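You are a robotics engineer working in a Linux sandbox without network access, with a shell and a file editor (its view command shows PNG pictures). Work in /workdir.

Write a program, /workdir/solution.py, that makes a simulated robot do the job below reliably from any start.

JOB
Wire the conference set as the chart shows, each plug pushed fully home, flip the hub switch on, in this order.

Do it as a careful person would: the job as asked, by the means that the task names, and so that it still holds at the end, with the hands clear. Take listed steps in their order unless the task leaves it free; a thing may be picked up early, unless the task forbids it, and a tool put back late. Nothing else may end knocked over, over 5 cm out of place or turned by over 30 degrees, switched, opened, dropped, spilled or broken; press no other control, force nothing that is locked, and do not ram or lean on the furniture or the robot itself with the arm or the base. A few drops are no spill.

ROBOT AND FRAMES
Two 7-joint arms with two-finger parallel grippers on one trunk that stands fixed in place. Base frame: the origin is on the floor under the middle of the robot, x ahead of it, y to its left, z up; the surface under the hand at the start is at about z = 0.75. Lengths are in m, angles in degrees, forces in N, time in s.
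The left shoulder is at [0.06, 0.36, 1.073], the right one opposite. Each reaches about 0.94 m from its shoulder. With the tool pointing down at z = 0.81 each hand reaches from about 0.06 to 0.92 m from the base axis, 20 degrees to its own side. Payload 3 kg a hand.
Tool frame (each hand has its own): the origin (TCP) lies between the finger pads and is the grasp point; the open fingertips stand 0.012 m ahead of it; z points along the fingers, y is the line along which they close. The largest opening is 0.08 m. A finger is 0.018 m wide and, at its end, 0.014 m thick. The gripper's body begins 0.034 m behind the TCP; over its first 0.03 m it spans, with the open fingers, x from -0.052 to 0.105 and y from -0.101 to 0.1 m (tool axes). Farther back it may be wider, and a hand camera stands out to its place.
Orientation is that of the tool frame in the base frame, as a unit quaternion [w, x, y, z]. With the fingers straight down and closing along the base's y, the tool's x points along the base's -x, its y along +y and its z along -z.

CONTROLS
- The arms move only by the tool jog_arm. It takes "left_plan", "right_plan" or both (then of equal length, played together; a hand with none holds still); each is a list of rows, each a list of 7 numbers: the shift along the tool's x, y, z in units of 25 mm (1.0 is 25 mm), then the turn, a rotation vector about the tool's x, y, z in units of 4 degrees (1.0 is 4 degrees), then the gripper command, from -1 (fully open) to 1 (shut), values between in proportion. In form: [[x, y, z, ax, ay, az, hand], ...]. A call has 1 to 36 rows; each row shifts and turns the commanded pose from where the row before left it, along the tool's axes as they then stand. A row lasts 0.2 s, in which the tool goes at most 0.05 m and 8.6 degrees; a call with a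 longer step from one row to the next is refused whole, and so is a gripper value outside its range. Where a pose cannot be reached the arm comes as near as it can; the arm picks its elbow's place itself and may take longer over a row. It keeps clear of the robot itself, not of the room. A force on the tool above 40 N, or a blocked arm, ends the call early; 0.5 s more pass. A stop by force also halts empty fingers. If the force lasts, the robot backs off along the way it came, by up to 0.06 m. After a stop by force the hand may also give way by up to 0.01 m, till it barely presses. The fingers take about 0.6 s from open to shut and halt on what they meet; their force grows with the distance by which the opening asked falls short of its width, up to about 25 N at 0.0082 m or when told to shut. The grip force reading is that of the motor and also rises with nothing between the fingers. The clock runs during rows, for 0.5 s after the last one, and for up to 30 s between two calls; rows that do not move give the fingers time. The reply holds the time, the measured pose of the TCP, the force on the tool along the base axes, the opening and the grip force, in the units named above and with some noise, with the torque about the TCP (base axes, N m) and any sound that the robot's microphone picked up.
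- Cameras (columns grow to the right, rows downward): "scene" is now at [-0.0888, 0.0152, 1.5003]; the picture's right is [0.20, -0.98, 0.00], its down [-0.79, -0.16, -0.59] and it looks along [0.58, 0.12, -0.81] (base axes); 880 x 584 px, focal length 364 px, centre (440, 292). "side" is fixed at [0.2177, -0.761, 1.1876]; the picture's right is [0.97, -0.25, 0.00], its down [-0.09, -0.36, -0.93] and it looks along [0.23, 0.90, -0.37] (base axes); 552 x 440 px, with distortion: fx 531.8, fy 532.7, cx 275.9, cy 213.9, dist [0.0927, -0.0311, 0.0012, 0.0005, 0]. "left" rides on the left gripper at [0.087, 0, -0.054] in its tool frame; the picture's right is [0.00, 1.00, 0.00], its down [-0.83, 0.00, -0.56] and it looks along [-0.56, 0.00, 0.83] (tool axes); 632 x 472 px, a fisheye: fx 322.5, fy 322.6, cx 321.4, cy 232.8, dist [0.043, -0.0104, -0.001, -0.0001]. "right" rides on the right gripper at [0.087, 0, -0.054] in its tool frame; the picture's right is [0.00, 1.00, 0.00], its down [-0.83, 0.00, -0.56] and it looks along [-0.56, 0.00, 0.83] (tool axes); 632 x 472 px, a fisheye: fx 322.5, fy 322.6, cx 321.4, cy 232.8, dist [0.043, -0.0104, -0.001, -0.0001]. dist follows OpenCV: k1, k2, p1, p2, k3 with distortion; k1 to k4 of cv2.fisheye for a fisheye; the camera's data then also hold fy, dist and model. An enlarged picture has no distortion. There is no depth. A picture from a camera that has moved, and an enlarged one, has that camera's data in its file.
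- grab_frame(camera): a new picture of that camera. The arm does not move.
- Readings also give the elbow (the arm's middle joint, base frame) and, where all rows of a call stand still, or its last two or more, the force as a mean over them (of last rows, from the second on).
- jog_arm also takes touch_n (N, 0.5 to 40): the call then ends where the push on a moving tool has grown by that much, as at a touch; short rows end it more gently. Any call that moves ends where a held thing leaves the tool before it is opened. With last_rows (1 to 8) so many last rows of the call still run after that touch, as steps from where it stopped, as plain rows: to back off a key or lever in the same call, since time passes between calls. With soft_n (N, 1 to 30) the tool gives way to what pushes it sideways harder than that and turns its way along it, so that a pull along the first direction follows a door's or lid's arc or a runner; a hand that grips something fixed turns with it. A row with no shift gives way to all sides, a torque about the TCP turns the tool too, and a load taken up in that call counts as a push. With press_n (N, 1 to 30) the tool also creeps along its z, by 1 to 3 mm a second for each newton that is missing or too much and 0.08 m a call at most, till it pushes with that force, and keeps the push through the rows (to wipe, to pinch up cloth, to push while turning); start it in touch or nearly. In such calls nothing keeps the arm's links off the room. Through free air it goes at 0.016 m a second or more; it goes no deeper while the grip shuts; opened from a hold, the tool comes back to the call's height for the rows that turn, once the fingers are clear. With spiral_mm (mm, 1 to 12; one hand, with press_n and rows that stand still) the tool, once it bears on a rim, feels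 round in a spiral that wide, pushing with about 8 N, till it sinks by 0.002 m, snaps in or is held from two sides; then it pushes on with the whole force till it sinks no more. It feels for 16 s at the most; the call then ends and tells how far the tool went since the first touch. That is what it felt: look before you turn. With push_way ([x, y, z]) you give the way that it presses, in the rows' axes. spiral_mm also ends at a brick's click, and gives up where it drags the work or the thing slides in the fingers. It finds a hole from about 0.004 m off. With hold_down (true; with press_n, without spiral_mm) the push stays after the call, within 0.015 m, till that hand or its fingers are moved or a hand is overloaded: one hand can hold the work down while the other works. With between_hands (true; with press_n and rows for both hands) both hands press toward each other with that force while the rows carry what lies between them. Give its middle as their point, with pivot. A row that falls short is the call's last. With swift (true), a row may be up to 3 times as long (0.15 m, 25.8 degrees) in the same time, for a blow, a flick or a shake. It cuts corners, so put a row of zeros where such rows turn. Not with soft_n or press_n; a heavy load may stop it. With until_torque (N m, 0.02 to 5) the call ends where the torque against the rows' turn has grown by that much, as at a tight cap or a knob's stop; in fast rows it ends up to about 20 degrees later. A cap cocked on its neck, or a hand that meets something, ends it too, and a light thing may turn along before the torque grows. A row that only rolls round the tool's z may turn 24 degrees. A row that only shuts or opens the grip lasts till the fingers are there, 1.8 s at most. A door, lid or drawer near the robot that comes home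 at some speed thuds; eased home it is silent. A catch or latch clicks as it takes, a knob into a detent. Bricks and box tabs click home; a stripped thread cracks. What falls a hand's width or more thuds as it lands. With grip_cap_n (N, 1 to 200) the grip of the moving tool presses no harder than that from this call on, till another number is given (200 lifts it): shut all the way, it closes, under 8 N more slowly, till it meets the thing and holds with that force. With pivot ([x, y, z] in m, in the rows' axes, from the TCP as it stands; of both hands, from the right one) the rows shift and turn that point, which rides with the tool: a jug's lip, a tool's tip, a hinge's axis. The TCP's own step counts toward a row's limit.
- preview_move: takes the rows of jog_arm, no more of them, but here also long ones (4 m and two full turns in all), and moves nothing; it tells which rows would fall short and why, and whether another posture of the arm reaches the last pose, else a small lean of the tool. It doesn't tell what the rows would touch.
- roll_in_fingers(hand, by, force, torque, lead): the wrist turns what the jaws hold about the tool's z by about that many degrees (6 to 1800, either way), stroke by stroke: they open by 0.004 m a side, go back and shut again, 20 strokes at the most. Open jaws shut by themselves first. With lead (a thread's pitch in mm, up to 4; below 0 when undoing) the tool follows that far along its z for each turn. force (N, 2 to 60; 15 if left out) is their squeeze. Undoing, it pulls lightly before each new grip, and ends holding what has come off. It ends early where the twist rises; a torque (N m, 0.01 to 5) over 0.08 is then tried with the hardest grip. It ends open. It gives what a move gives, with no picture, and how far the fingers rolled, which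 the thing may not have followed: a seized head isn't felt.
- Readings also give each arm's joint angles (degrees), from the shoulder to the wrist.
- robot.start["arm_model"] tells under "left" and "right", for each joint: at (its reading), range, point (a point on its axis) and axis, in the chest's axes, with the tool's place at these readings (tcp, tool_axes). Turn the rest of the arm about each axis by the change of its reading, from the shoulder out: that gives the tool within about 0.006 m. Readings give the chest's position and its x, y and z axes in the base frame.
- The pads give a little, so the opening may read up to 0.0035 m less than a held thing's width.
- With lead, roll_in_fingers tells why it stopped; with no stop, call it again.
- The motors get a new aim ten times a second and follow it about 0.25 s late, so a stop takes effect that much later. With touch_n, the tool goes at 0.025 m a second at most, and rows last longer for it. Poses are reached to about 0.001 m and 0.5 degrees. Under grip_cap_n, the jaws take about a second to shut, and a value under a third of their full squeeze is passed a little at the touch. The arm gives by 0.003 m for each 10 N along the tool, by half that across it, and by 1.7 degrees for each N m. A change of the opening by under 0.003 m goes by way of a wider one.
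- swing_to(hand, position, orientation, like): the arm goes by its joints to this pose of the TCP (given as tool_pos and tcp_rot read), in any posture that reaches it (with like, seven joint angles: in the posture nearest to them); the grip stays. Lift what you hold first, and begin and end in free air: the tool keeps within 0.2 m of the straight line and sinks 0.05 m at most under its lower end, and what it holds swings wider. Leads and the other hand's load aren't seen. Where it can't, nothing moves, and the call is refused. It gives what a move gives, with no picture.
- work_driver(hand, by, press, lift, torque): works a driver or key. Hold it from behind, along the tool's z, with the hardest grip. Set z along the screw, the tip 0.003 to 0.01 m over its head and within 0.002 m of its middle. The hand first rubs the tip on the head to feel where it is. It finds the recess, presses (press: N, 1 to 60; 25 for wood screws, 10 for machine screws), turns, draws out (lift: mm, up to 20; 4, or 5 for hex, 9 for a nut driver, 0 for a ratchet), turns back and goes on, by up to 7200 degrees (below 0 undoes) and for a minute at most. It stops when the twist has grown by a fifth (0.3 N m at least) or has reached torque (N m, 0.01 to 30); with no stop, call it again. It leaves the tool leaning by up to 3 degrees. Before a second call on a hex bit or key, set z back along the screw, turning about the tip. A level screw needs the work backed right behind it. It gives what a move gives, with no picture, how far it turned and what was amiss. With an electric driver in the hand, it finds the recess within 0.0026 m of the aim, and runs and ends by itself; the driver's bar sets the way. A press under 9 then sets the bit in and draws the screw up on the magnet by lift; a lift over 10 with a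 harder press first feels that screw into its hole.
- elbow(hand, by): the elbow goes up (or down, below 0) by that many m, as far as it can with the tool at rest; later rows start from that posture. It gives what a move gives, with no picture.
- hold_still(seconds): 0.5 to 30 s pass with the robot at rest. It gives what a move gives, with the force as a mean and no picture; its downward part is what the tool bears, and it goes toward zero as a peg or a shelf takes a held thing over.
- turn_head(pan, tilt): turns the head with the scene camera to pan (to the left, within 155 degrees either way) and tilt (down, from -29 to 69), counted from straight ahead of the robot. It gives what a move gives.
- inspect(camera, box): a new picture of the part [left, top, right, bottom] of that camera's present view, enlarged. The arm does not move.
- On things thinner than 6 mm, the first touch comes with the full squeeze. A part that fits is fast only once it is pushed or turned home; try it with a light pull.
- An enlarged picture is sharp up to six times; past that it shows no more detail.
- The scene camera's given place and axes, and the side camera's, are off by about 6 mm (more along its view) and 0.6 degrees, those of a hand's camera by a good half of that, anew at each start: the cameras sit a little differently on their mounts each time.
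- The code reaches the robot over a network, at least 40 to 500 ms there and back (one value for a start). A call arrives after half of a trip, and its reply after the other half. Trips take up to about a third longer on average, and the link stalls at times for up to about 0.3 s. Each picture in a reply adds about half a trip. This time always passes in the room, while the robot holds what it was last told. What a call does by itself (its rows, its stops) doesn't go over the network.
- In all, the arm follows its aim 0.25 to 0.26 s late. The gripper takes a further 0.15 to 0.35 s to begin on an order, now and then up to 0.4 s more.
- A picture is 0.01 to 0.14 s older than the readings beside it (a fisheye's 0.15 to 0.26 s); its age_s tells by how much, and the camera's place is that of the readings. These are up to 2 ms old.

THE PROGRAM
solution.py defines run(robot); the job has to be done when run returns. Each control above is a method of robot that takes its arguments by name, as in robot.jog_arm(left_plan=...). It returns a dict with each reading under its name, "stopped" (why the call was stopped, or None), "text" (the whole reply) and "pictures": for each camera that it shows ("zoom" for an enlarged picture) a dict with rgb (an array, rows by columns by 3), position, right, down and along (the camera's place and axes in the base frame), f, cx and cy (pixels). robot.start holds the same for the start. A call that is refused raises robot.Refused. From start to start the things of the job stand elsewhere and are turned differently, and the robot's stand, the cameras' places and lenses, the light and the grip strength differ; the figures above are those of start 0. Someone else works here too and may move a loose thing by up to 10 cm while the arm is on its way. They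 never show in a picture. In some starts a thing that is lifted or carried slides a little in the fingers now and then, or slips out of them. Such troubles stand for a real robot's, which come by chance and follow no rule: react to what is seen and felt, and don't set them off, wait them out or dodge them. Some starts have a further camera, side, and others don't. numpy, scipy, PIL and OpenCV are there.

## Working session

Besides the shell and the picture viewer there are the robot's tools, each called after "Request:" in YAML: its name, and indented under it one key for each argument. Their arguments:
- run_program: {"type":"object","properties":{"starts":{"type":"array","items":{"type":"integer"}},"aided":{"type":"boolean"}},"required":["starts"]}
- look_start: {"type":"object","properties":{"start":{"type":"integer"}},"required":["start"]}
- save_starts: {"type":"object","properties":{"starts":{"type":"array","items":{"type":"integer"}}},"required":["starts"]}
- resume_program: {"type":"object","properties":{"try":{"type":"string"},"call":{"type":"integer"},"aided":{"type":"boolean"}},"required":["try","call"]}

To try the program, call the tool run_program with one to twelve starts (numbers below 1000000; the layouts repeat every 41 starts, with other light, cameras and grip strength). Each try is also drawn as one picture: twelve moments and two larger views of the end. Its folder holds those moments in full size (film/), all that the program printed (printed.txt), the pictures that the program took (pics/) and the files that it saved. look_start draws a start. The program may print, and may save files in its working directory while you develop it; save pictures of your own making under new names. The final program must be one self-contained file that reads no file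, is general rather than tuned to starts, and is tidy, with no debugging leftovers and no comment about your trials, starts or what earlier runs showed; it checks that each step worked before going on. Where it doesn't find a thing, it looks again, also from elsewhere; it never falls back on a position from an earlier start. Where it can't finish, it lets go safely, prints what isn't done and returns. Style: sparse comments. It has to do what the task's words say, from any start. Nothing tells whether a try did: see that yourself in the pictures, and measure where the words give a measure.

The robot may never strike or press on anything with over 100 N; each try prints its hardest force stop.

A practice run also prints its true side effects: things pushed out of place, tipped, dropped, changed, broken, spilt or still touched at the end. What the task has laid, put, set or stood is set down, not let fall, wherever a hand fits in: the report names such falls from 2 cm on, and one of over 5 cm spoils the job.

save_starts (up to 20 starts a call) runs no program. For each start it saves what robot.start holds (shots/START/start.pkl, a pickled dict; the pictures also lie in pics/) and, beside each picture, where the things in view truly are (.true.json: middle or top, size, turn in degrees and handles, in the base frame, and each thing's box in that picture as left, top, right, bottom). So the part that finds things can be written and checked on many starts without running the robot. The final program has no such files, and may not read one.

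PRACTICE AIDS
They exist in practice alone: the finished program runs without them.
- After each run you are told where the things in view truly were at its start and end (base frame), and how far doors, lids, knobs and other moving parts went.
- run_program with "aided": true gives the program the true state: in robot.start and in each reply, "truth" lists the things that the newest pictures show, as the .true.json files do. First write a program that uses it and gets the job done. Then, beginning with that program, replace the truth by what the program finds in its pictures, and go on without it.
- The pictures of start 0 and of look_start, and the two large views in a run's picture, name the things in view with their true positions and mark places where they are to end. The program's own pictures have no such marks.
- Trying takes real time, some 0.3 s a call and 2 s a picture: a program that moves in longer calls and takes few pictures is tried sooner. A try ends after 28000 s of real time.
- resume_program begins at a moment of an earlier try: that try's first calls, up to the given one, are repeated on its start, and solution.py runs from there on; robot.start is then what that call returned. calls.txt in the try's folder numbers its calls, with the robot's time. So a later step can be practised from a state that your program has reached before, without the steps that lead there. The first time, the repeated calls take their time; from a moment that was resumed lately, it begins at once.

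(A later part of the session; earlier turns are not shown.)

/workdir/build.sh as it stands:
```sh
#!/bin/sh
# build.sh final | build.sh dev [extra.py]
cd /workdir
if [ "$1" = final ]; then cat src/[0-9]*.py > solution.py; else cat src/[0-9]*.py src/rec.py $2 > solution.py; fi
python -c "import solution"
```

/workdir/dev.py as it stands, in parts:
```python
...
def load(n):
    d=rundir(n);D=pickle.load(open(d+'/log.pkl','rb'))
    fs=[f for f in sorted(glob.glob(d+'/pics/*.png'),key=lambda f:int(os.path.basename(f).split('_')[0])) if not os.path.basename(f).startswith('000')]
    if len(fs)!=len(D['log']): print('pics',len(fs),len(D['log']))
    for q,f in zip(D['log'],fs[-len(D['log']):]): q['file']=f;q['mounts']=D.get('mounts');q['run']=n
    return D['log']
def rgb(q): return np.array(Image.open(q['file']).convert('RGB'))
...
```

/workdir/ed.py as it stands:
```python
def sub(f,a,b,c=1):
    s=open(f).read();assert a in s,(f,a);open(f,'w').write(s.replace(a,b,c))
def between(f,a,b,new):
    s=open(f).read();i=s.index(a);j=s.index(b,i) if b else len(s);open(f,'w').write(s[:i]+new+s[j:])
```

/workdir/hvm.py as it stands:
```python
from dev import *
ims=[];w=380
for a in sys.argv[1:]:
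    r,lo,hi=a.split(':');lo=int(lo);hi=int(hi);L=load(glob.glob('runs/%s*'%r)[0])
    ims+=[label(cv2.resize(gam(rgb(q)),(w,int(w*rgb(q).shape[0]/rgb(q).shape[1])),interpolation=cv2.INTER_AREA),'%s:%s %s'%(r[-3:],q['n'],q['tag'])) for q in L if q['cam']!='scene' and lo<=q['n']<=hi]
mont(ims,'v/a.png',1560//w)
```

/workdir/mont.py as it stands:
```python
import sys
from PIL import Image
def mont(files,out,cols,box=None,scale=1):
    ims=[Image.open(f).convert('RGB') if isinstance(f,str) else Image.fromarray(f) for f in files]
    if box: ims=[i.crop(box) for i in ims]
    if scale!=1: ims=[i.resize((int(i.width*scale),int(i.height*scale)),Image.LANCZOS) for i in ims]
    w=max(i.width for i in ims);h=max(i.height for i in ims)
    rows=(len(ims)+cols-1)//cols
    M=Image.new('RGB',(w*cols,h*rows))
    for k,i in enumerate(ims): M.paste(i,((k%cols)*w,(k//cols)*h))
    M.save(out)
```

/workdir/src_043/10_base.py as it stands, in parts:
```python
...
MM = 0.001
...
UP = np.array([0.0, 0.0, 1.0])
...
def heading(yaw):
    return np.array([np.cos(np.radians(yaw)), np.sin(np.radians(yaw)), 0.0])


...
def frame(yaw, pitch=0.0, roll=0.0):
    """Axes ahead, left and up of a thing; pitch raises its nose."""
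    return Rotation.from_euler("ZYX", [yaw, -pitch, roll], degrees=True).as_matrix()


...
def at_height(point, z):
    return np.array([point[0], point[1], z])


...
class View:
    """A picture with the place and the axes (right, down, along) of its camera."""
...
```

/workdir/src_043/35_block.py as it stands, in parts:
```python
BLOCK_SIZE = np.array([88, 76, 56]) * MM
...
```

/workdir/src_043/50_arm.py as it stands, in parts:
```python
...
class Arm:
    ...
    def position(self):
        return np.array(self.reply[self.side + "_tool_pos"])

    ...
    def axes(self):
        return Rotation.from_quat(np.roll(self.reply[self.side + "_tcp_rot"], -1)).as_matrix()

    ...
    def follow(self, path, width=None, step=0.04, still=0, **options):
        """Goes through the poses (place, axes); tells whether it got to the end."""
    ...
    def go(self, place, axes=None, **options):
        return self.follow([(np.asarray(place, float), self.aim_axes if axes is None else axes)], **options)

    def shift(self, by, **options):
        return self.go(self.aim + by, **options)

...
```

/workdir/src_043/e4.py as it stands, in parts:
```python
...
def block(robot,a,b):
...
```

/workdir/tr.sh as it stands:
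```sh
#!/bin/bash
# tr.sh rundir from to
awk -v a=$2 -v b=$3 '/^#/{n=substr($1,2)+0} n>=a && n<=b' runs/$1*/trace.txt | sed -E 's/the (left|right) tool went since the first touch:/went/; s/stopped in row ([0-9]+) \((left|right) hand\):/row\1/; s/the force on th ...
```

Request:
run_program:
  starts: [20,21,22,23,24,25,26,27,28,29,30]

```text
start 20: the program ran to its end; ended at 456 s after 243 calls; force stops 0; side effects: none; picture: runs/043_start20/film.png
truly, at the start (base frame, m): black lead middle [0.346, 0.355, 0.752]; black plug middle [0.485, 0.37, 0.756], turned -99.0 degrees; black plug middle [0.474, 0.299, 0.756], turned -99.0 degrees; white lead middle [0.348, -0.162, 0.752]; white plug middle [0.479, -0.115, 0.755], turned -85.0 degrees; white plug middle [0.485, -0.187, 0.755], turned -85.0 degrees; red lead middle [0.375, -0.008, 0.752]; red plug middle [0.516, 0.012, 0.756], turned -97.0 degrees; red plug middle [0.507, -0.059, 0.756], turned -97.0 degrees; blue lead middle [0.36, 0.12, 0.752]; blue plug middle [0.5, 0.139, 0.756], turned -97.0 degrees; blue plug middle [0.491, 0.067, 0.756], turned -97.0 degrees; green lead middle [0.378, -0.402, 0.752]; green plug middle [0.496, -0.324, 0.756], turned -72.0 degrees; green plug middle [0.519, -0.393, 0.756], turned -72.0 degrees; hub switch middle [0.608, -0.043, 0.814], slid to 0.0 (shut 0.0, open 0.012)
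truly, at the end (base frame, m): black lead middle [0.46, 0.25, 0.764]; black plug middle [0.577, 0.41, 0.782], turned -93.0 degrees; black plug middle [0.559, 0.085, 0.782], turned -89.0 degrees; white lead middle [0.445, 0.176, 0.765]; white plug middle [0.577, 0.292, 0.782], turned -94.0 degrees; white plug middle [0.56, 0.047, 0.782], turned -88.0 degrees; red lead middle [0.44, 0.092, 0.763]; red plug middle [0.581, 0.181, 0.782], turned -90.0 degrees; red plug middle [0.564, 0.009, 0.782], turned -88.0 degrees; blue lead middle [0.438, -0.099, 0.765]; blue plug middle [0.565, -0.029, 0.782], turned -89.0 degrees; blue plug middle [0.581, -0.168, 0.782], turned -90.0 degrees; green lead middle [0.443, -0.177, 0.763]; green plug middle [0.566, -0.067, 0.782], turned -88.0 degrees; green plug middle [0.578, -0.287, 0.782], turned -93.0 degrees; hub switch middle [0.615, -0.055, 0.814], slid to 0.012 (shut 0.0, open 0.012)
truly, parts that move: hub switch slides from 0 (shut) to 12 (open) mm: 0 at the start, 0 to 12 on the way, 12 at the end
19:red Rin | 37:red in | 53:bla in | 68:bla in | 87:whi in | 103:whi in | 119:gre in | 134:gre~relay lay_down 151:gre in | 175:pull-blu 186:blu Rin | 203:blu in | bla53/-0.2 whi86/0.0 red89/0.2 bla47/0.2 whi85/-0.1 red89/0.1 blu88/0.6 gre84/0.1 blu89/0.1 gre82/-0.1 All ten plugs are home and the hub is switched on.
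clock 456.2 calls 243

start 21: the program ran to its end; ended at 543 s after 277 calls; force stops 0; side effects: none; picture: runs/043_start21/film.png
truly, at the start (base frame, m): black lead middle [0.382, 0.337, 0.752]; black plug middle [0.515, 0.382, 0.756], turned -86.0 degrees; black plug middle [0.519, 0.31, 0.756], turned -86.0 degrees; white lead middle [0.372, -0.081, 0.753]; white plug middle [0.508, -0.115, 0.755], turned -116.0 degrees; white plug middle [0.473, -0.177, 0.755], turned -119.0 degrees; red lead middle [0.374, 0.017, 0.753]; red plug middle [0.502, 0.082, 0.756], turned -78.0 degrees; red plug middle [0.513, 0.011, 0.756], turned -79.0 degrees; blue lead middle [0.321, 0.229, 0.752]; blue plug middle [0.46, 0.202, 0.756], turned -116.0 degrees; blue plug middle [0.428, 0.137, 0.756], turned -116.0 degrees; green lead middle [0.401, -0.422, 0.752]; green plug middle [0.501, -0.322, 0.756], turned -59.0 degrees; green plug middle [0.538, -0.384, 0.756], turned -59.0 degrees; hub switch middle [0.613, -0.034, 0.814], slid to 0.0 (shut 0.0, open 0.012)
truly, at the end (base frame, m): black lead middle [0.461, 0.256, 0.764]; black plug middle [0.578, 0.411, 0.781], turned -92.0 degrees; black plug middle [0.566, 0.095, 0.782], turned -88.0 degrees; white lead middle [0.451, 0.188, 0.765]; white plug middle [0.578, 0.309, 0.782], turned -92.0 degrees; white plug middle [0.567, 0.057, 0.782], turned -88.0 degrees; red lead middle [0.443, 0.098, 0.764]; red plug middle [0.581, 0.186, 0.782], turned -90.0 degrees; red plug middle [0.571, 0.019, 0.782], turned -88.0 degrees; blue lead middle [0.443, -0.104, 0.764]; blue plug middle [0.571, -0.019, 0.782], turned -89.0 degrees; blue plug middle [0.581, -0.175, 0.782], turned -90.0 degrees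; green lead middle [0.449, -0.179, 0.763]; green plug middle [0.572, -0.057, 0.782], turned -88.0 degrees; green plug middle [0.579, -0.298, 0.782], turned -92.0 degrees; hub switch middle [0.621, -0.045, 0.814], slid to 0.012 (shut 0.0, open 0.012)
truly, parts that move: hub switch slides from 0 (shut) to 12 (open) mm: 0 at the start, 0 to 12 on the way, 12 at the end
19:red in | 34:red in | 49:bla in | 64:bla in | 86:pull-whi 97:whi Rin | 114:whi in | 130:gre in | 148:gre~relay lay_down 165:gre in | 190:pull-blu 201:blu Rin | 221:blu~relay lay_down 237:blu in | bla49/0.4 whi88/0.1 red89/0.4 bla47/0.2 whi87/0.2 red88/0.1 blu89/0.3 gre84/0.2 blu89/0.4 gre84/0.2 All ten plugs are home and the hub is switched on.
clock 543.4 calls 277

start 22: the program ran to its end; ended at 461 s after 219 calls; force stops 0; side effects: none; picture: runs/043_start22/film.png
truly, at the start (base frame, m): black lead middle [0.353, 0.407, 0.752]; black plug middle [0.491, 0.427, 0.756], turned -97.0 degrees; black plug middle [0.483, 0.355, 0.756], turned -97.0 degrees; white lead middle [0.305, -0.054, 0.752]; white plug middle [0.444, -0.042, 0.755], turned -100.0 degrees; white plug middle [0.431, -0.113, 0.755], turned -100.0 degrees; red lead middle [0.378, 0.119, 0.752]; red plug middle [0.516, 0.084, 0.756], turned -119.0 degrees; red plug middle [0.481, 0.021, 0.756], turned -119.0 degrees; blue lead middle [0.345, 0.253, 0.752]; blue plug middle [0.487, 0.244, 0.756], turned -108.0 degrees; blue plug middle [0.464, 0.175, 0.756], turned -108.0 degrees; green lead middle [0.366, -0.241, 0.752]; green plug middle [0.504, -0.273, 0.756], turned -118.0 degrees; green plug middle [0.47, -0.337, 0.756], turned -118.0 degrees; hub switch middle [0.621, 0.002, 0.814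], slid to 0.0 (shut 0.0, open 0.012)
truly, at the end (base frame, m): black lead middle [0.464, 0.291, 0.764]; black plug middle [0.579, 0.451, 0.782], turned -90.0 degrees; black plug middle [0.567, 0.13, 0.782], turned -88.0 degrees; white lead middle [0.452, 0.225, 0.765]; white plug middle [0.579, 0.347, 0.782], turned -90.0 degrees; white plug middle [0.568, 0.092, 0.782], turned -88.0 degrees; red lead middle [0.443, 0.135, 0.763]; red plug middle [0.58, 0.225, 0.782], turned -86.0 degrees; red plug middle [0.573, 0.054, 0.782], turned -88.0 degrees; blue lead middle [0.443, -0.058, 0.764]; blue plug middle [0.574, 0.016, 0.782], turned -88.0 degrees; blue plug middle [0.581, -0.106, 0.782], turned -91.0 degrees; green lead middle [0.449, -0.147, 0.763]; green plug middle [0.575, -0.022, 0.782], turned -88.0 degrees; green plug middle [0.574, -0.265, 0.782], turned -84.0 degrees; hub switch middle [0.624, -0.01, 0.814], slid to 0.012 (shut 0.0, open 0.012)
truly, parts that move: hub switch slides from 0 (shut) to 12 (open) mm: 0 at the start, 0 to 12 on the way, 12 at the end
19:red in | 35:red in | 50:bla Rin | 67:bla in | 82:whi in | 97:whi in | 113:gre in | 129:gre in | 153:pull-blu 164:blu in | 179:blu in | bla48/0.2 whi88/0.2 red87/0.4 bla39/-0.3 whi86/0.3 red89/0.0 blu88/0.2 gre83/-0.1 blu88/0.2 gre80/0.1 All ten plugs are home and the hub is switched on.
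clock 460.6 calls 219

start 23: the program ran to its end; ended at 808 s after 431 calls; force stops 0; side effects: none; picture: runs/043_start23/film.png
truly, at the start (base frame, m): black lead middle [0.401, 0.351, 0.752]; black plug middle [0.527, 0.413, 0.756], turned -78.0 degrees; black plug middle [0.541, 0.343, 0.756], turned -78.0 degrees; white lead middle [0.385, -0.174, 0.752]; white plug middle [0.497, -0.091, 0.755], turned -68.0 degrees; white plug middle [0.523, -0.158, 0.755], turned -69.0 degrees; red lead middle [0.357, 0.028, 0.752]; red plug middle [0.493, 0.066, 0.756], turned -91.0 degrees; red plug middle [0.496, -0.006, 0.756], turned -91.0 degrees; blue lead middle [0.281, 0.129, 0.751]; blue plug middle [0.43, 0.175, 0.756], turned -83.0 degrees; blue plug middle [0.404, 0.109, 0.756], turned -80.0 degrees; green lead middle [0.384, -0.222, 0.754]; green plug middle [0.529, -0.254, 0.756], turned -112.0 degrees; green plug middle [0.485, -0.31, 0.756], turned -111.0 degrees; hub switch middle [0.615, -0.043, 0.814], slid to 0.0 (shut 0.0, open 0.012)
truly, at the end (base frame, m): black lead middle [0.466, 0.239, 0.766]; black plug middle [0.579, 0.397, 0.782], turned -90.0 degrees; black plug middle [0.578, 0.087, 0.782], turned -89.0 degrees; white lead middle [0.455, 0.182, 0.764]; white plug middle [0.575, 0.306, 0.782], turned -94.0 degrees; white plug middle [0.577, 0.049, 0.782], turned -92.0 degrees; red lead middle [0.448, 0.099, 0.763]; red plug middle [0.58, 0.199, 0.782], turned -93.0 degrees; red plug middle [0.579, 0.011, 0.782], turned -92.0 degrees; blue lead middle [0.445, -0.083, 0.765]; blue plug middle [0.578, -0.027, 0.782], turned -92.0 degrees; blue plug middle [0.581, -0.152, 0.782], turned -90.0 degrees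; green lead middle [0.454, -0.192, 0.763]; green plug middle [0.576, -0.064, 0.782], turned -93.0 degrees; green plug middle [0.58, -0.316, 0.782], turned -91.0 degrees; hub switch middle [0.626, -0.056, 0.814], slid to 0.012 (shut 0.0, open 0.012)
truly, parts that move: hub switch slides from 0 (shut) to 12 (open) mm: 0 at the start, 0 to 12 on the way, 12 at the end
18:red in | 34:red in | 55:bla~relay lay_down fetch_block 77:bla~relay lay_down fetch_block fetch_block fetch_block fetch_block fetch_block fetch_block fetch_block fetch_block fetch_block 190:whi in | 206:whi in | 222:gre~relay lay_down 238:gre in | 254:gre in | 279:pull-blu 290:blu in | 306:blu Rin | whi86/0.2 red89/0.4 whi80/0.3 red88/0.3 blu88/0.2 gre85/0.6 blu88/0.5 gre84/0.1 fetch_block fetch_block 375:bla in | 390:bla in | bla48/-0.0 whi86/0.5 red88/0.3 bla50/0.6 whi81/0.3 red89/0.2 blu88/0.3 gre83/0.6 blu89/0.5 gre85/0.2 All ten plugs are home and the hub is switched on.
clock 807.7 calls 431

start 24: the program ran to its end; ended at 490 s after 241 calls; force stops 0; side effects: none; picture: runs/043_start24/film.png
truly, at the start (base frame, m): black lead middle [0.288, 0.412, 0.751]; black plug middle [0.426, 0.386, 0.756], turned -116.0 degrees; black plug middle [0.394, 0.321, 0.756], turned -116.0 degrees; white lead middle [0.384, -0.202, 0.752]; white plug middle [0.495, -0.118, 0.755], turned -70.0 degrees; white plug middle [0.523, -0.185, 0.755], turned -68.0 degrees; red lead middle [0.362, 0.101, 0.752]; red plug middle [0.501, 0.13, 0.756], turned -93.0 degrees; red plug middle [0.498, 0.058, 0.756], turned -93.0 degrees; blue lead middle [0.314, 0.248, 0.752]; blue plug middle [0.452, 0.218, 0.756], turned -117.0 degrees; blue plug middle [0.42, 0.154, 0.756], turned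 -117.0 degrees; green lead middle [0.262, -0.153, 0.748]; green plug middle [0.402, -0.13, 0.756], turned -95.0 degrees; green plug middle [0.393, -0.212, 0.757], turned -98.0 degrees; hub switch middle [0.605, 0.002, 0.814], slid to 0.0 (shut 0.0, open 0.012)
truly, at the end (base frame, m): black lead middle [0.457, 0.298, 0.764]; black plug middle [0.575, 0.451, 0.782], turned -97.0 degrees; black plug middle [0.558, 0.133, 0.782], turned -91.0 degrees; white lead middle [0.448, 0.209, 0.769]; white plug middle [0.579, 0.348, 0.782], turned -90.0 degrees; white plug middle [0.558, 0.094, 0.782], turned -91.0 degrees; red lead middle [0.438, 0.147, 0.762]; red plug middle [0.581, 0.237, 0.782], turned -90.0 degrees; red plug middle [0.56, 0.056, 0.782], turned -91.0 degrees; blue lead middle [0.436, -0.057, 0.764]; blue plug middle [0.559, 0.018, 0.782], turned -91.0 degrees; blue plug middle [0.581, -0.113, 0.782], turned -91.0 degrees; green lead middle [0.439, -0.151, 0.763]; green plug middle [0.558, -0.02, 0.782], turned -91.0 degrees; green plug middle [0.568, -0.261, 0.782], turned -84.0 degrees; hub switch middle [0.607, -0.01, 0.814], slid to 0.012 (shut 0.0, open 0.012)
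truly, parts that move: hub switch slides from 0 (shut) to 12 (open) mm: 0 at the start, 0 to 12 on the way, 12 at the end
19:red in | 35:red in | 50:bla in | 65:bla in | 81:whi in | 98:whi in | 121:pull-gre 131:gre in | 147:gre in | 172:pull-blu 184:blu in | 201:blu in | bla50/-0.2 whi88/-0.2 red88/0.1 bla52/0.4 whi82/-0.0 red89/0.1 blu88/0.2 gre83/0.2 blu88/0.4 gre81/0.1 All ten plugs are home and the hub is switched on.
clock 489.8 calls 241

start 25: the program ran to its end; ended at 560 s after 283 calls; force stops 0; side effects: none; picture: runs/043_start25/film.png
truly, at the start (base frame, m): black lead middle [0.298, 0.307, 0.752]; black plug middle [0.427, 0.252, 0.756], turned -128.0 degrees; black plug middle [0.382, 0.195, 0.756], turned -128.0 degrees; white lead middle [0.372, -0.201, 0.752]; white plug middle [0.499, -0.144, 0.755], turned -80.0 degrees; white plug middle [0.511, -0.215, 0.755], turned -81.0 degrees; red lead middle [0.377, -0.025, 0.752]; red plug middle [0.477, 0.075, 0.756], turned -60.0 degrees; red plug middle [0.514, 0.013, 0.756], turned -60.0 degrees; blue lead middle [0.398, 0.207, 0.756]; blue plug middle [0.524, 0.26, 0.756], turned -79.0 degrees; blue plug middle [0.538, 0.19, 0.756], turned -79.0 degrees; green lead middle [0.329, -0.395, 0.752]; green plug middle [0.427, -0.294, 0.756], turned -59.0 degrees; green plug middle [0.464, -0.355, 0.756], turned -59.0 degrees; hub switch middle [0.617, -0.041, 0.814], slid to 0.0 (shut 0.0, open 0.012)
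truly, at the end (base frame, m): black lead middle [0.468, 0.244, 0.764]; black plug middle [0.579, 0.403, 0.781], turned -90.0 degrees; black plug middle [0.579, 0.086, 0.782], turned -90.0 degrees; white lead middle [0.457, 0.18, 0.764]; white plug middle [0.578, 0.291, 0.782], turned -88.0 degrees; white plug middle [0.579, 0.049, 0.781], turned -90.0 degrees; red lead middle [0.448, 0.099, 0.762]; red plug middle [0.581, 0.184, 0.782], turned -89.0 degrees; red plug middle [0.581, 0.011, 0.782], turned -90.0 degrees; blue lead middle [0.447, -0.093, 0.766]; blue plug middle [0.581, -0.027, 0.782], turned -90.0 degrees; blue plug middle [0.578, -0.17, 0.782], turned -85.0 degrees; green lead middle [0.453, -0.175, 0.764]; green plug middle [0.581, -0.065, 0.782], turned -91.0 degrees; green plug middle [0.581, -0.292, 0.782], turned -91.0 degrees; hub switch middle [0.63, -0.055, 0.814], slid to 0.012 (shut 0.0, open 0.012)
truly, parts that move: hub switch slides from 0 (shut) to 12 (open) mm: 0 at the start, 0 to 12 on the way, 12 at the end
19:red in | 34:red Rin | 59:pull-blu 70:blu in | 85:blu in | 100:bla in | 115:bla in | 135:pull-whi-FAIL 154:pull-whi 166:whi in | 184:whi~relay lay_down tilt-6 201:whi in | 216:gre in | 232:gre in | bla46/0.3 whi86/0.4 red90/0.4 bla43/0.5 whi79/1.3 Rpress_home red89/0.5 blu90/0.3 gre85/0.4 blu87/0.2 gre85/0.1 All ten plugs are home and the hub is switched on.
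clock 559.8 calls 283

start 26: the program ran to its end; ended at 598 s after 316 calls; force stops 0; side effects: none; picture: runs/043_start26/film.png
truly, at the start (base frame, m): black lead middle [0.393, 0.358, 0.752]; black plug middle [0.523, 0.408, 0.756], turned -84.0 degrees; black plug middle [0.531, 0.337, 0.756], turned -84.0 degrees; white lead middle [0.383, -0.203, 0.754]; white plug middle [0.472, -0.099, 0.755], turned -55.0 degrees; white plug middle [0.514, -0.157, 0.755], turned -55.0 degrees; red lead middle [0.383, 0.035, 0.753]; red plug middle [0.523, 0.052, 0.756], turned -96.0 degrees; red plug middle [0.514, -0.019, 0.756], turned -96.0 degrees; blue lead middle [0.281, 0.043, 0.751]; blue plug middle [0.405, 0.114, 0.757], turned -65.0 degrees; blue plug middle [0.425, 0.023, 0.756], turned -84.0 degrees; green lead middle [0.274, -0.163, 0.75]; green plug middle [0.415, -0.154, 0.756], turned -101.0 degrees; green plug middle [0.401, -0.225, 0.756], turned -101.0 degrees; hub switch middle [0.629, -0.041, 0.814], slid to 0.0 (shut 0.0, open 0.012)
truly, at the end (base frame, m): black lead middle [0.466, 0.243, 0.764]; black plug middle [0.576, 0.405, 0.782], turned -85.0 degrees; black plug middle [0.579, 0.089, 0.782], turned -90.0 degrees; white lead middle [0.454, 0.178, 0.764]; white plug middle [0.575, 0.303, 0.782], turned -83.0 degrees; white plug middle [0.579, 0.051, 0.781], turned -90.0 degrees; red lead middle [0.451, 0.088, 0.763]; red plug middle [0.581, 0.196, 0.782], turned -90.0 degrees; red plug middle [0.581, 0.013, 0.782], turned -90.0 degrees; blue lead middle [0.448, -0.086, 0.763]; blue plug middle [0.581, -0.025, 0.782], turned -90.0 degrees; blue plug middle [0.581, -0.163, 0.782], turned -89.0 degrees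; green lead middle [0.455, -0.171, 0.766]; green plug middle [0.581, -0.063, 0.782], turned -90.0 degrees; green plug middle [0.581, -0.3, 0.782], turned -91.0 degrees; hub switch middle [0.63, -0.053, 0.814], slid to 0.012 (shut 0.0, open 0.012)
truly, parts that move: hub switch slides from 0 (shut) to 12 (open) mm: 0 at the start, 0 to 12 on the way, 12 at the end
18:red in | 34:red in | 49:bla in | 64:bla in | 80:whi in | tilt-6 97:whi in | 113:gre- 123:gre- 139:pull-gre 149:gre~relay lay_down 165:gre in | 180:gre~relay lay_down 196:gre in | 220:pull-blu 231:blu in | 247:blu~relay lay_down 265:blu in | bla50/0.3 whi84/0.2 red90/0.4 bla45/-0.1 whi87/1.2 Rpress_home red89/0.2 blu90/0.1 gre85/0.2 blu89/0.2 gre85/0.2 All ten plugs are home and the hub is switched on.
clock 597.9 calls 316

start 27: the program ran to its end; ended at 502 s after 257 calls; force stops 0; side effects: none; picture: runs/043_start27/film.png
truly, at the start (base frame, m): black lead middle [0.307, 0.287, 0.752]; black plug middle [0.44, 0.333, 0.756], turned -87.0 degrees; black plug middle [0.444, 0.261, 0.756], turned -88.0 degrees; white lead middle [0.334, -0.165, 0.752]; white plug middle [0.471, -0.137, 0.755], turned -94.0 degrees; white plug middle [0.467, -0.209, 0.755], turned -94.0 degrees; red lead middle [0.367, 0.0, 0.752]; red plug middle [0.477, 0.09, 0.756], turned -66.0 degrees; red plug middle [0.507, 0.024, 0.756], turned -66.0 degrees; blue lead middle [0.37, 0.261, 0.753]; blue plug middle [0.513, 0.254, 0.756], turned -108.0 degrees; blue plug middle [0.487, 0.186, 0.756], turned -105.0 degrees; green lead middle [0.366, -0.325, 0.752]; green plug middle [0.507, -0.308, 0.756], turned -98.0 degrees; green plug middle [0.497, -0.38, 0.756], turned -98.0 degrees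; hub switch middle [0.613, -0.048, 0.814], slid to 0.0 (shut 0.0, open 0.012)
truly, at the end (base frame, m): black lead middle [0.466, 0.235, 0.764]; black plug middle [0.576, 0.4, 0.782], turned -82.0 degrees; black plug middle [0.579, 0.081, 0.782], turned -89.0 degrees; white lead middle [0.461, 0.189, 0.765]; white plug middle [0.576, 0.309, 0.781], turned -104.0 degrees; white plug middle [0.579, 0.044, 0.782], turned -90.0 degrees; red lead middle [0.447, 0.089, 0.762]; red plug middle [0.58, 0.174, 0.782], turned -88.0 degrees; red plug middle [0.581, 0.006, 0.782], turned -90.0 degrees; blue lead middle [0.448, -0.107, 0.762]; blue plug middle [0.581, -0.032, 0.782], turned -90.0 degrees; blue plug middle [0.581, -0.175, 0.782], turned -90.0 degrees; green lead middle [0.453, -0.184, 0.764]; green plug middle [0.581, -0.07, 0.782], turned -90.0 degrees; green plug middle [0.581, -0.3, 0.782], turned -89.0 degrees; hub switch middle [0.63, -0.06, 0.814], slid to 0.012 (shut 0.0, open 0.012)
truly, parts that move: hub switch slides from 0 (shut) to 12 (open) mm: 0 at the start, 0 to 12 on the way, 12 at the end
19:red in | 34:red in | 50:blu Rin | 68:blu RRin | 87:bla in | 102:bla in | 125:pull-whi 137:whi in | 154:whi~relay lay_down 172:whi Rin | 189:gre in | 207:gre in | bla49/0.3 whi81/none Rpress_home red88/0.1 bla50/0.3 whi83/0.2 red90/0.2 blu90/0.4 gre85/-0.1 blu89/0.1 gre85/-0.0 All ten plugs are home and the hub is switched on.
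clock 502.4 calls 257

start 28: the program ran to its end; ended at 523 s after 232 calls; force stops 0; side effects: none; picture: runs/043_start28/film.png
truly, at the start (base frame, m): black lead middle [0.376, 0.29, 0.752]; black plug middle [0.511, 0.324, 0.756], turned -91.0 degrees; black plug middle [0.51, 0.252, 0.756], turned -91.0 degrees; white lead middle [0.34, -0.101, 0.752]; white plug middle [0.479, -0.118, 0.755], turned -112.0 degrees; white plug middle [0.452, -0.185, 0.755], turned -112.0 degrees; red lead middle [0.375, 0.051, 0.753]; red plug middle [0.512, 0.015, 0.756], turned -113.0 degrees; red plug middle [0.478, -0.048, 0.756], turned -121.0 degrees; blue lead middle [0.385, 0.17, 0.754]; blue plug middle [0.523, 0.22, 0.756], turned -85.0 degrees; blue plug middle [0.52, 0.148, 0.756], turned -84.0 degrees; green lead middle [0.307, -0.317, 0.752]; green plug middle [0.444, -0.281, 0.756], turned -90.0 degrees; green plug middle [0.444, -0.353, 0.756], turned -90.0 degrees; hub switch middle [0.629, -0.041, 0.814], slid to 0.0 (shut 0.0, open 0.012)
truly, at the end (base frame, m): black lead middle [0.463, 0.237, 0.764]; black plug middle [0.575, 0.396, 0.782], turned -83.0 degrees; black plug middle [0.579, 0.089, 0.782], turned -90.0 degrees; white lead middle [0.455, 0.177, 0.764]; white plug middle [0.577, 0.297, 0.781], turned -93.0 degrees; white plug middle [0.579, 0.05, 0.781], turned -90.0 degrees; red lead middle [0.449, 0.103, 0.763]; red plug middle [0.581, 0.188, 0.782], turned -90.0 degrees; red plug middle [0.581, 0.013, 0.782], turned -90.0 degrees; blue lead middle [0.444, -0.085, 0.764]; blue plug middle [0.581, -0.025, 0.782], turned -90.0 degrees; blue plug middle [0.575, -0.154, 0.782], turned -106.0 degrees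; green lead middle [0.456, -0.187, 0.763]; green plug middle [0.581, -0.064, 0.782], turned -90.0 degrees; green plug middle [0.581, -0.312, 0.782], turned -90.0 degrees; hub switch middle [0.63, -0.053, 0.814], slid to 0.012 (shut 0.0, open 0.012)
truly, parts that move: hub switch slides from 0 (shut) to 12 (open) mm: 0 at the start, 0 to 12 on the way, 12 at the end
18:red in | 34:red in | 49:bla in | 65:bla in | 81:whi in | 97:whi in | 112:gre in | 127:gre~relay lay_down 143:gre in | 165:pull-blu 176:blu in | 192:blu in | bla43/0.2 whi88/0.3 red90/0.4 bla45/0.1 whi83/0.4 red91/0.4 blu90/0.2 gre86/0.1 blu84/0.3 gre86/0.1 All ten plugs are home and the hub is switched on.
clock 522.5 calls 232

start 29: the program ran to its end; ended at 756 s after 317 calls; force stops 0; side effects: none; picture: runs/043_start29/film.png
truly, at the start (base frame, m): black lead middle [0.351, 0.358, 0.754]; black plug middle [0.47, 0.429, 0.756], turned -73.0 degrees; black plug middle [0.491, 0.36, 0.756], turned -75.0 degrees; white lead middle [0.356, -0.081, 0.752]; white plug middle [0.482, -0.023, 0.755], turned -80.0 degrees; white plug middle [0.495, -0.094, 0.755], turned -80.0 degrees; red lead middle [0.385, 0.052, 0.752]; red plug middle [0.518, 0.103, 0.756], turned -84.0 degrees; red plug middle [0.526, 0.032, 0.756], turned -84.0 degrees; blue lead middle [0.333, 0.256, 0.752]; blue plug middle [0.473, 0.247, 0.756], turned -108.0 degrees; blue plug middle [0.452, 0.178, 0.756], turned -108.0 degrees; green lead middle [0.297, -0.184, 0.752]; green plug middle [0.438, -0.17, 0.756], turned -99.0 degrees; green plug middle [0.427, -0.241, 0.756], turned -99.0 degrees; hub switch middle [0.616, 0.061, 0.814], slid to 0.0 (shut 0.0, open 0.012)
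truly, at the end (base frame, m): black lead middle [0.461, 0.346, 0.764]; black plug middle [0.571, 0.499, 0.782], turned -92.0 degrees; black plug middle [0.579, 0.196, 0.782], turned -89.0 degrees; white lead middle [0.454, 0.283, 0.765]; white plug middle [0.576, 0.384, 0.782], turned -84.0 degrees; white plug middle [0.579, 0.158, 0.782], turned -90.0 degrees; red lead middle [0.448, 0.205, 0.762]; red plug middle [0.581, 0.294, 0.782], turned -90.0 degrees; red plug middle [0.581, 0.12, 0.782], turned -90.0 degrees; blue lead middle [0.447, 0.015, 0.763]; blue plug middle [0.581, 0.082, 0.782], turned -90.0 degrees; blue plug middle [0.58, -0.057, 0.782], turned -92.0 degrees; green lead middle [0.458, -0.085, 0.764]; green plug middle [0.581, 0.044, 0.782], turned -90.0 degrees; green plug middle [0.581, -0.22, 0.782], turned -92.0 degrees; hub switch middle [0.63, 0.054, 0.814], slid to 0.012 (shut 0.0, open 0.012)
truly, parts that move: hub switch slides from 0 (shut) to 12 (open) mm: 0 at the start, 0 to 12 on the way, 12 at the end
19:red Rin | 37:red in | 60:pull-blu 71:blu~relay lay_down 87:blu in | 102:blu Rin | 119:bla in | 134:bla in | 156:pull-whi 164:whi- 172:whi- 190:pull-whi 200:whi Rin | 218:whi~relay lay_down 235:whi in | 250:gre in | 266:gre in | bla48/-0.1 whi85/0.4 red89/0.5 bla44/0.4 whi81/0.1 red89/0.5 blu88/0.5 gre83/1.1 Rpress_home blu86/0.2 gre82/0.4 All ten plugs are home and the hub is switched on.
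clock 755.5 calls 317

start 30: the program ran to its end; ended at 539 s after 278 calls; force stops 1, the hardest at 40 N; side effects: none; picture: runs/043_start30/film.png
truly, at the start (base frame, m): black lead middle [0.303, 0.4, 0.752]; black plug middle [0.442, 0.415, 0.756], turned -99.0 degrees; black plug middle [0.431, 0.344, 0.756], turned -99.0 degrees; white lead middle [0.382, -0.036, 0.752]; white plug middle [0.52, -0.054, 0.755], turned -112.0 degrees; white plug middle [0.492, -0.121, 0.755], turned -113.0 degrees; red lead middle [0.358, 0.096, 0.752]; red plug middle [0.5, 0.09, 0.756], turned -107.0 degrees; red plug middle [0.478, 0.021, 0.756], turned -107.0 degrees; blue lead middle [0.278, 0.227, 0.751]; blue plug middle [0.418, 0.247, 0.756], turned -96.0 degrees; blue plug middle [0.41, 0.176, 0.756], turned -96.0 degrees; green lead middle [0.285, -0.262, 0.751]; green plug middle [0.378, -0.155, 0.756], turned -55.0 degrees; green plug middle [0.419, -0.215, 0.756], turned -56.0 degrees; hub switch middle [0.61, 0.062, 0.814], slid to 0.0 (shut 0.0, open 0.012)
truly, at the end (base frame, m): black lead middle [0.463, 0.349, 0.764]; black plug middle [0.578, 0.508, 0.782], turned -91.0 degrees; black plug middle [0.568, 0.188, 0.782], turned -89.0 degrees; white lead middle [0.452, 0.283, 0.765]; white plug middle [0.579, 0.41, 0.782], turned -89.0 degrees; white plug middle [0.569, 0.15, 0.782], turned -89.0 degrees; red lead middle [0.444, 0.19, 0.762]; red plug middle [0.581, 0.277, 0.782], turned -90.0 degrees; red plug middle [0.573, 0.112, 0.782], turned -89.0 degrees; blue lead middle [0.442, 0.007, 0.764]; blue plug middle [0.574, 0.075, 0.782], turned -89.0 degrees; blue plug middle [0.578, -0.064, 0.782], turned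 -96.0 degrees; green lead middle [0.451, -0.084, 0.763]; green plug middle [0.574, 0.036, 0.782], turned -89.0 degrees; green plug middle [0.581, -0.202, 0.782], turned -92.0 degrees; hub switch middle [0.623, 0.048, 0.814], slid to 0.012 (shut 0.0, open 0.012)
truly, parts that move: hub switch slides from 0 (shut) to 12 (open) mm: 0 at the start, 0 to 12 on the way, 12 at the end
19:red in | 35:red in | 50:bla in | 65:bla in | 81:whi in | 97:whi in | [STOP 110 set_fingers   limit at 40] 113:gre Rin | 131:gre in | 156:pull-blu 163:blu- 174:blu~relay lay_down 186:blu- 196:blu in | 207:blu- 213:blu- 228:pull-blu 238:blu in | bla36/-0.4 whi86/0.2 red89/0.2 bla29/0.1 whi87/-0.1 red89/0.2 blu88/-0.1 gre83/-0.0 blu84/0.3 gre82/0.1 All ten plugs are home and the hub is switched on.
clock 539.1 calls 278
```

```bash
cd /workdir; ./tr.sh 043_start23 40 368 | grep "find_block" | tr -d '\n' | sed 's/> find_block//g' | cut -c1-1100; echo; ./tr.sh 043_start23 88 106 | cut -c1-130 | grep -v "rest\|rise"; echo ...; ./tr.sh 043_start23 343 364 | cut -c1-110 | grep -v "rest\|rise"; python hvm.py 043_start23:42:44 043_start23:94:97 043_start23:160:166 043_start23:352:358
```

```text
  S([762.4 305.7] -11.5 0.84)  S([760.3 305.6] -11.0 0.82)  S([762.3 305.3] -11.0 0.84)  S([761.2 305. ] -10.5 0.82)  S([762.4 305.7] -11.5 0.84)  S([759.8 305.7] -11.0 0.82)  S([760.2 305.4] -11.0 0.82)  S([762.4 305.6] -11.0 0.85)  S([760.4 306. ] -10.5 0.81)  S([760. 305.4] -11.0 0.82)  S([762.4 305.6] -11.0 0.84)  S([760.8 305.4] -10.5 0.82)  S([760. 305.3] -11.0 0.82)  S([762.4 305.6] -11.5 0.85)  S([759.4 306.2] -10.5 0.81)  S([760.1 305.9] -11.0 0.82)  S([762.4 305.6] -11.0 0.85)  S([760.3 305.5] -10.5 0.82)  S([760.1 305.9] -11.0 0.82)  S([762.4 305.6] -11.0 0.85)  S([759.9 306. ] -11.0 0.81)  S([760.6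 305.2] -10.5 0.82)  S([762.4 305.4] -11.0 0.85)  S([760.4 305.8] -10.5 0.82)  S([760. 305.2] -10.5 0.82)  S([762.4 305.7] -11.5 0.85)  S([759.8 305.7] -10.5 0.81)  S([760.5 305.4] -11.0 0.82)  S([762.3 305.6] -11.0 0.85)  S([760.8 305.4] -10.5 0.83)  S([760. 305.3] -11.0 0.82)  S([762.3 305.6] -11.5 0.85)  S([759.9 306.1] -10.5 0.81)  S([755. 362.2] 1.5 0.78)

#88 140.1 l fetch_block [551. 361.6 999.3] F [0.1, 0.1, -0.1] w 0.055 
#89 141.9 l sight_block [733.5 362.7 930.8] F [0.1, 0.2, -0.5] w 0.0799 
 > find_block S([759.8 305.7] -11.0 0.82)
#91 146.2 l rake_block [764.4 297.4 827.6] F [0.1, -0.1, -0.1] w 0.0 
#92 149.4 l rake_block [764.3 250.2 826.7] F [0.3, -0.4, -0.9] w 0.0 touch
#93 150.7 l rake_block [764.5 250.4 897.4] F [-0.4, -0.6, -0.3] w 0.0 
#94 154.2 l sight_block [729.5 361.8 931. ] F [-0.7, -0.4, -0.7] w 0.0802 
 > find_block S([760.2 305.4] -11.0 0.82)
 > fetch_block None
 > bench 98 plugged 2 empty 7 [2, 2, 0, 2, 2]
 > find_block S([762.4 305.6] -11.0 0.85)
#100 162.2 l fetch_block [ 548.8 364.4 1001.3] F [-0.2, -0.5, 0.2] w 0.0802 
#101 164.0 l sight_block [730.6 361.2 932.1] F [-0.3, 0.0, 0.1] w 0.0802 
 > find_block S([760.4 306. ] -10.5 0.81)
#103 168.2 l rake_block [764.5 294.8 827.4] F [-0.6, -0.5, -0.2] w 0.0 
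#104 171.4 l rake_block [764.9 250.1 824.8] F [-0.5, 0.1, -0.1] w 0.0 touch
#105 172.6 l rake_block [765.6 249.5 892.6] F [1.2, -0.4, -0.1] w 0.0 
#106 176.0 l sight_block [731.3 361.1 931.2] F [0.1, 0.2, -0.8] w 0.0799 
 > find_block S([760. 305.4] -11.0 0.82)
 > fetch_block None
...
#343 640.0 l rake_block [765.8 248.9 881.7] F [0.5, 0.4, 0.0] w 0.0 
#344 643.4 l sight_block [730.3 359.4 931.1] F [-0.9, 1.4, -1.1] w 0.08 
 > find_block S([760. 305.3] -11.0 0.82)
 > fetch_block None
 > bench 348 plugged 8 empty 1 [2, 0, 0, 0, 0]
 > find_block S([762.3 305.6] -11.5 0.85)
#350 651.1 l fetch_block [548.7 360.6 999.1] F [0.1, 0.6, -0.1] w 0.08 
#351 652.9 l sight_block [731.2 356.2 930.6] F [-0.7, -0.7, 1.0] w 0.08 
 > find_block S([759.9 306.1] -10.5 0.81)
#353 657.8 l rake_block [763.8 299.4 829. ] F [-0.7, 0.3, -0.4] w 0.0002 
#354 661.4 l rake_block [764.1 250.9 808.2] F [-0.2, 0.1, 1.5] w 0.0002 
#355 664.8 l rake_block [764. 317.3 810.5] F [0.1, -4.5, 1.0] w 0.0002 
#356 666.8 l rake_block [763.7 317. 881.7] F [0.3, -0.1, 0.3] w 0.0002 
#357 670.2 l sight_block [731.1 358.5 930.7] F [0.6, 0.3, 0.2] w 0.0799 
 > find_block S([755. 362.2] 1.5 0.78)
#359 673.1 l fetch_block [755.4 360.8 827.4] F [0.0, 0.2, -0.4] w 0.0799 
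#360 675.3 l fetch_block [755.7 363.2 800. ] F [-0.2, -0.9, 0.2] w 0.0799 
#361 676.8 l fetch_block [755.3 362.7 800.1] F [-4.6, -0.4, 1.8] w 0.0749 
#362 683.0 l carry_block [551.1 397.4 896.2] F [-0.8, 0.3, -7.2] w 0.0749 
#363 683.8 l carry_block [551.1 397.3 896.1] F [-0.6, 0.5, -8.0] w 0.0749 
#364 689.8 l carry_block [550. 397.3 800.2] F [0.4, 0.3, -6.5] w 0.0749 touch
```

View /workdir/v/a.png

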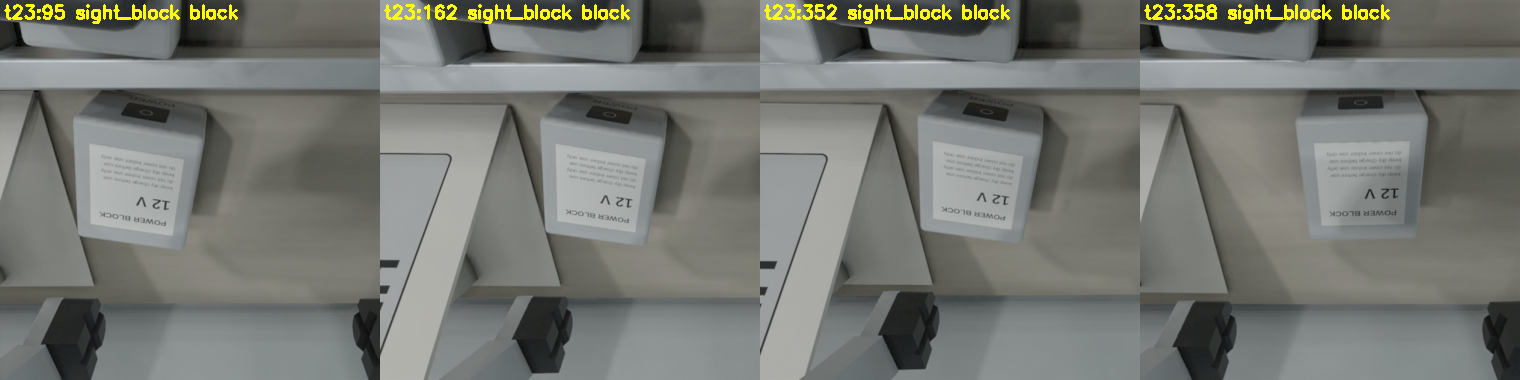

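```bash
cd /workdir && cat > t28.py <<'E'
from dev import *
L=load(glob.glob('runs/043_start23')[0])
def V(n):
    q=[q for q in L if q['n']==n][0];p=dict(q['pic']);p['rgb']=rgb(q);return View(p)
def ray(v,px):
    k=v.rgb.shape[1]/380;return v.axes@np.r_[(np.array(px)*k-v.centre)/v.focal,1]
v=V(352)
for name,px in (('near foot',(886-760,106)),('far foot',(932-760,285))):
    r=ray(v,px);print(name,(v.position+r*(0.75-v.position[2])/r[2]).round(3));y=(v.position+r*(0.75-v.position[2])/r[2])[1]
for px in ((860-760,190),(835-760,270),(803-760,375)):
    r=ray(v,px);print((v.position+r*(y-v.position[1])/r[1]).round(3))
E
python t28.py; for f in runs/041_start1{64,71,76,77,79}/trace.txt; do echo $(grep -m2 find_block $f | tail -1) hub $(grep " l rest" $f | sed -n 3p | sed -E 's/\[ +/[/' | awk '{print $6-350}') $(grep -c rake_block $f); done
```

```text
near foot [0.725 0.241 0.75 ]
far foot [0.914 0.237 0.75 ]
[0.761 0.237 0.805]
[0.785 0.237 0.851]
[0.809 0.237 0.898]
> find_block S([759.8 402.7] -29.5 0.87) hub 108.4 4
> find_block S([767.1 358.3] -17.0 0.85) hub 20 0
> find_block S([760.2 302.8] 32.5 0.88) hub 13.2 4
> find_block S([773.9 323.5] 33.0 0.84) hub 19.9 4
> find_block S([763.7 303.9] 9.5 0.84) hub 17.5 4
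```

```bash
cd /workdir && python - <<'E'
from ed import *
between('src/80_job.py','''        extent = np.abs(frame(block.yaw)[1, :2])''','''        arm.follow([(arm.position - [0, 0.004, 0], axes)''','''        cos, sin, _ = np.abs(heading(block.yaw))
        corner, side = BLOCK_SIZE[:2] @ [sin, cos] / 2, (BLOCK_SIZE[1] / 2 + 0.018 * sin) / cos
        hook = block.point + [0.004, -min(corner, side) - 0.01, 0.002]
        arm.follow([(block.point + [0, 0.03, 0.08], axes), (block.point + [0.004, -0.01, 0.022], axes)], width=0)
        if not arm.go(hook + 0.02 * UP, step=0.005, touch_n=5):
            arm.shift([0, 2 * MM, 0])
        arm.go(at_height(arm.aim, hook[2]), step=0.005, touch_n=5)
        if arm.position[2] < hook[2] + 4 * MM:
            arm.shift([0, self.bench.middle + 0.31 - arm.aim[1], 0], step=0.005, touch_n=20)
''')
E
./build.sh dev
```

```text
(no output)
```

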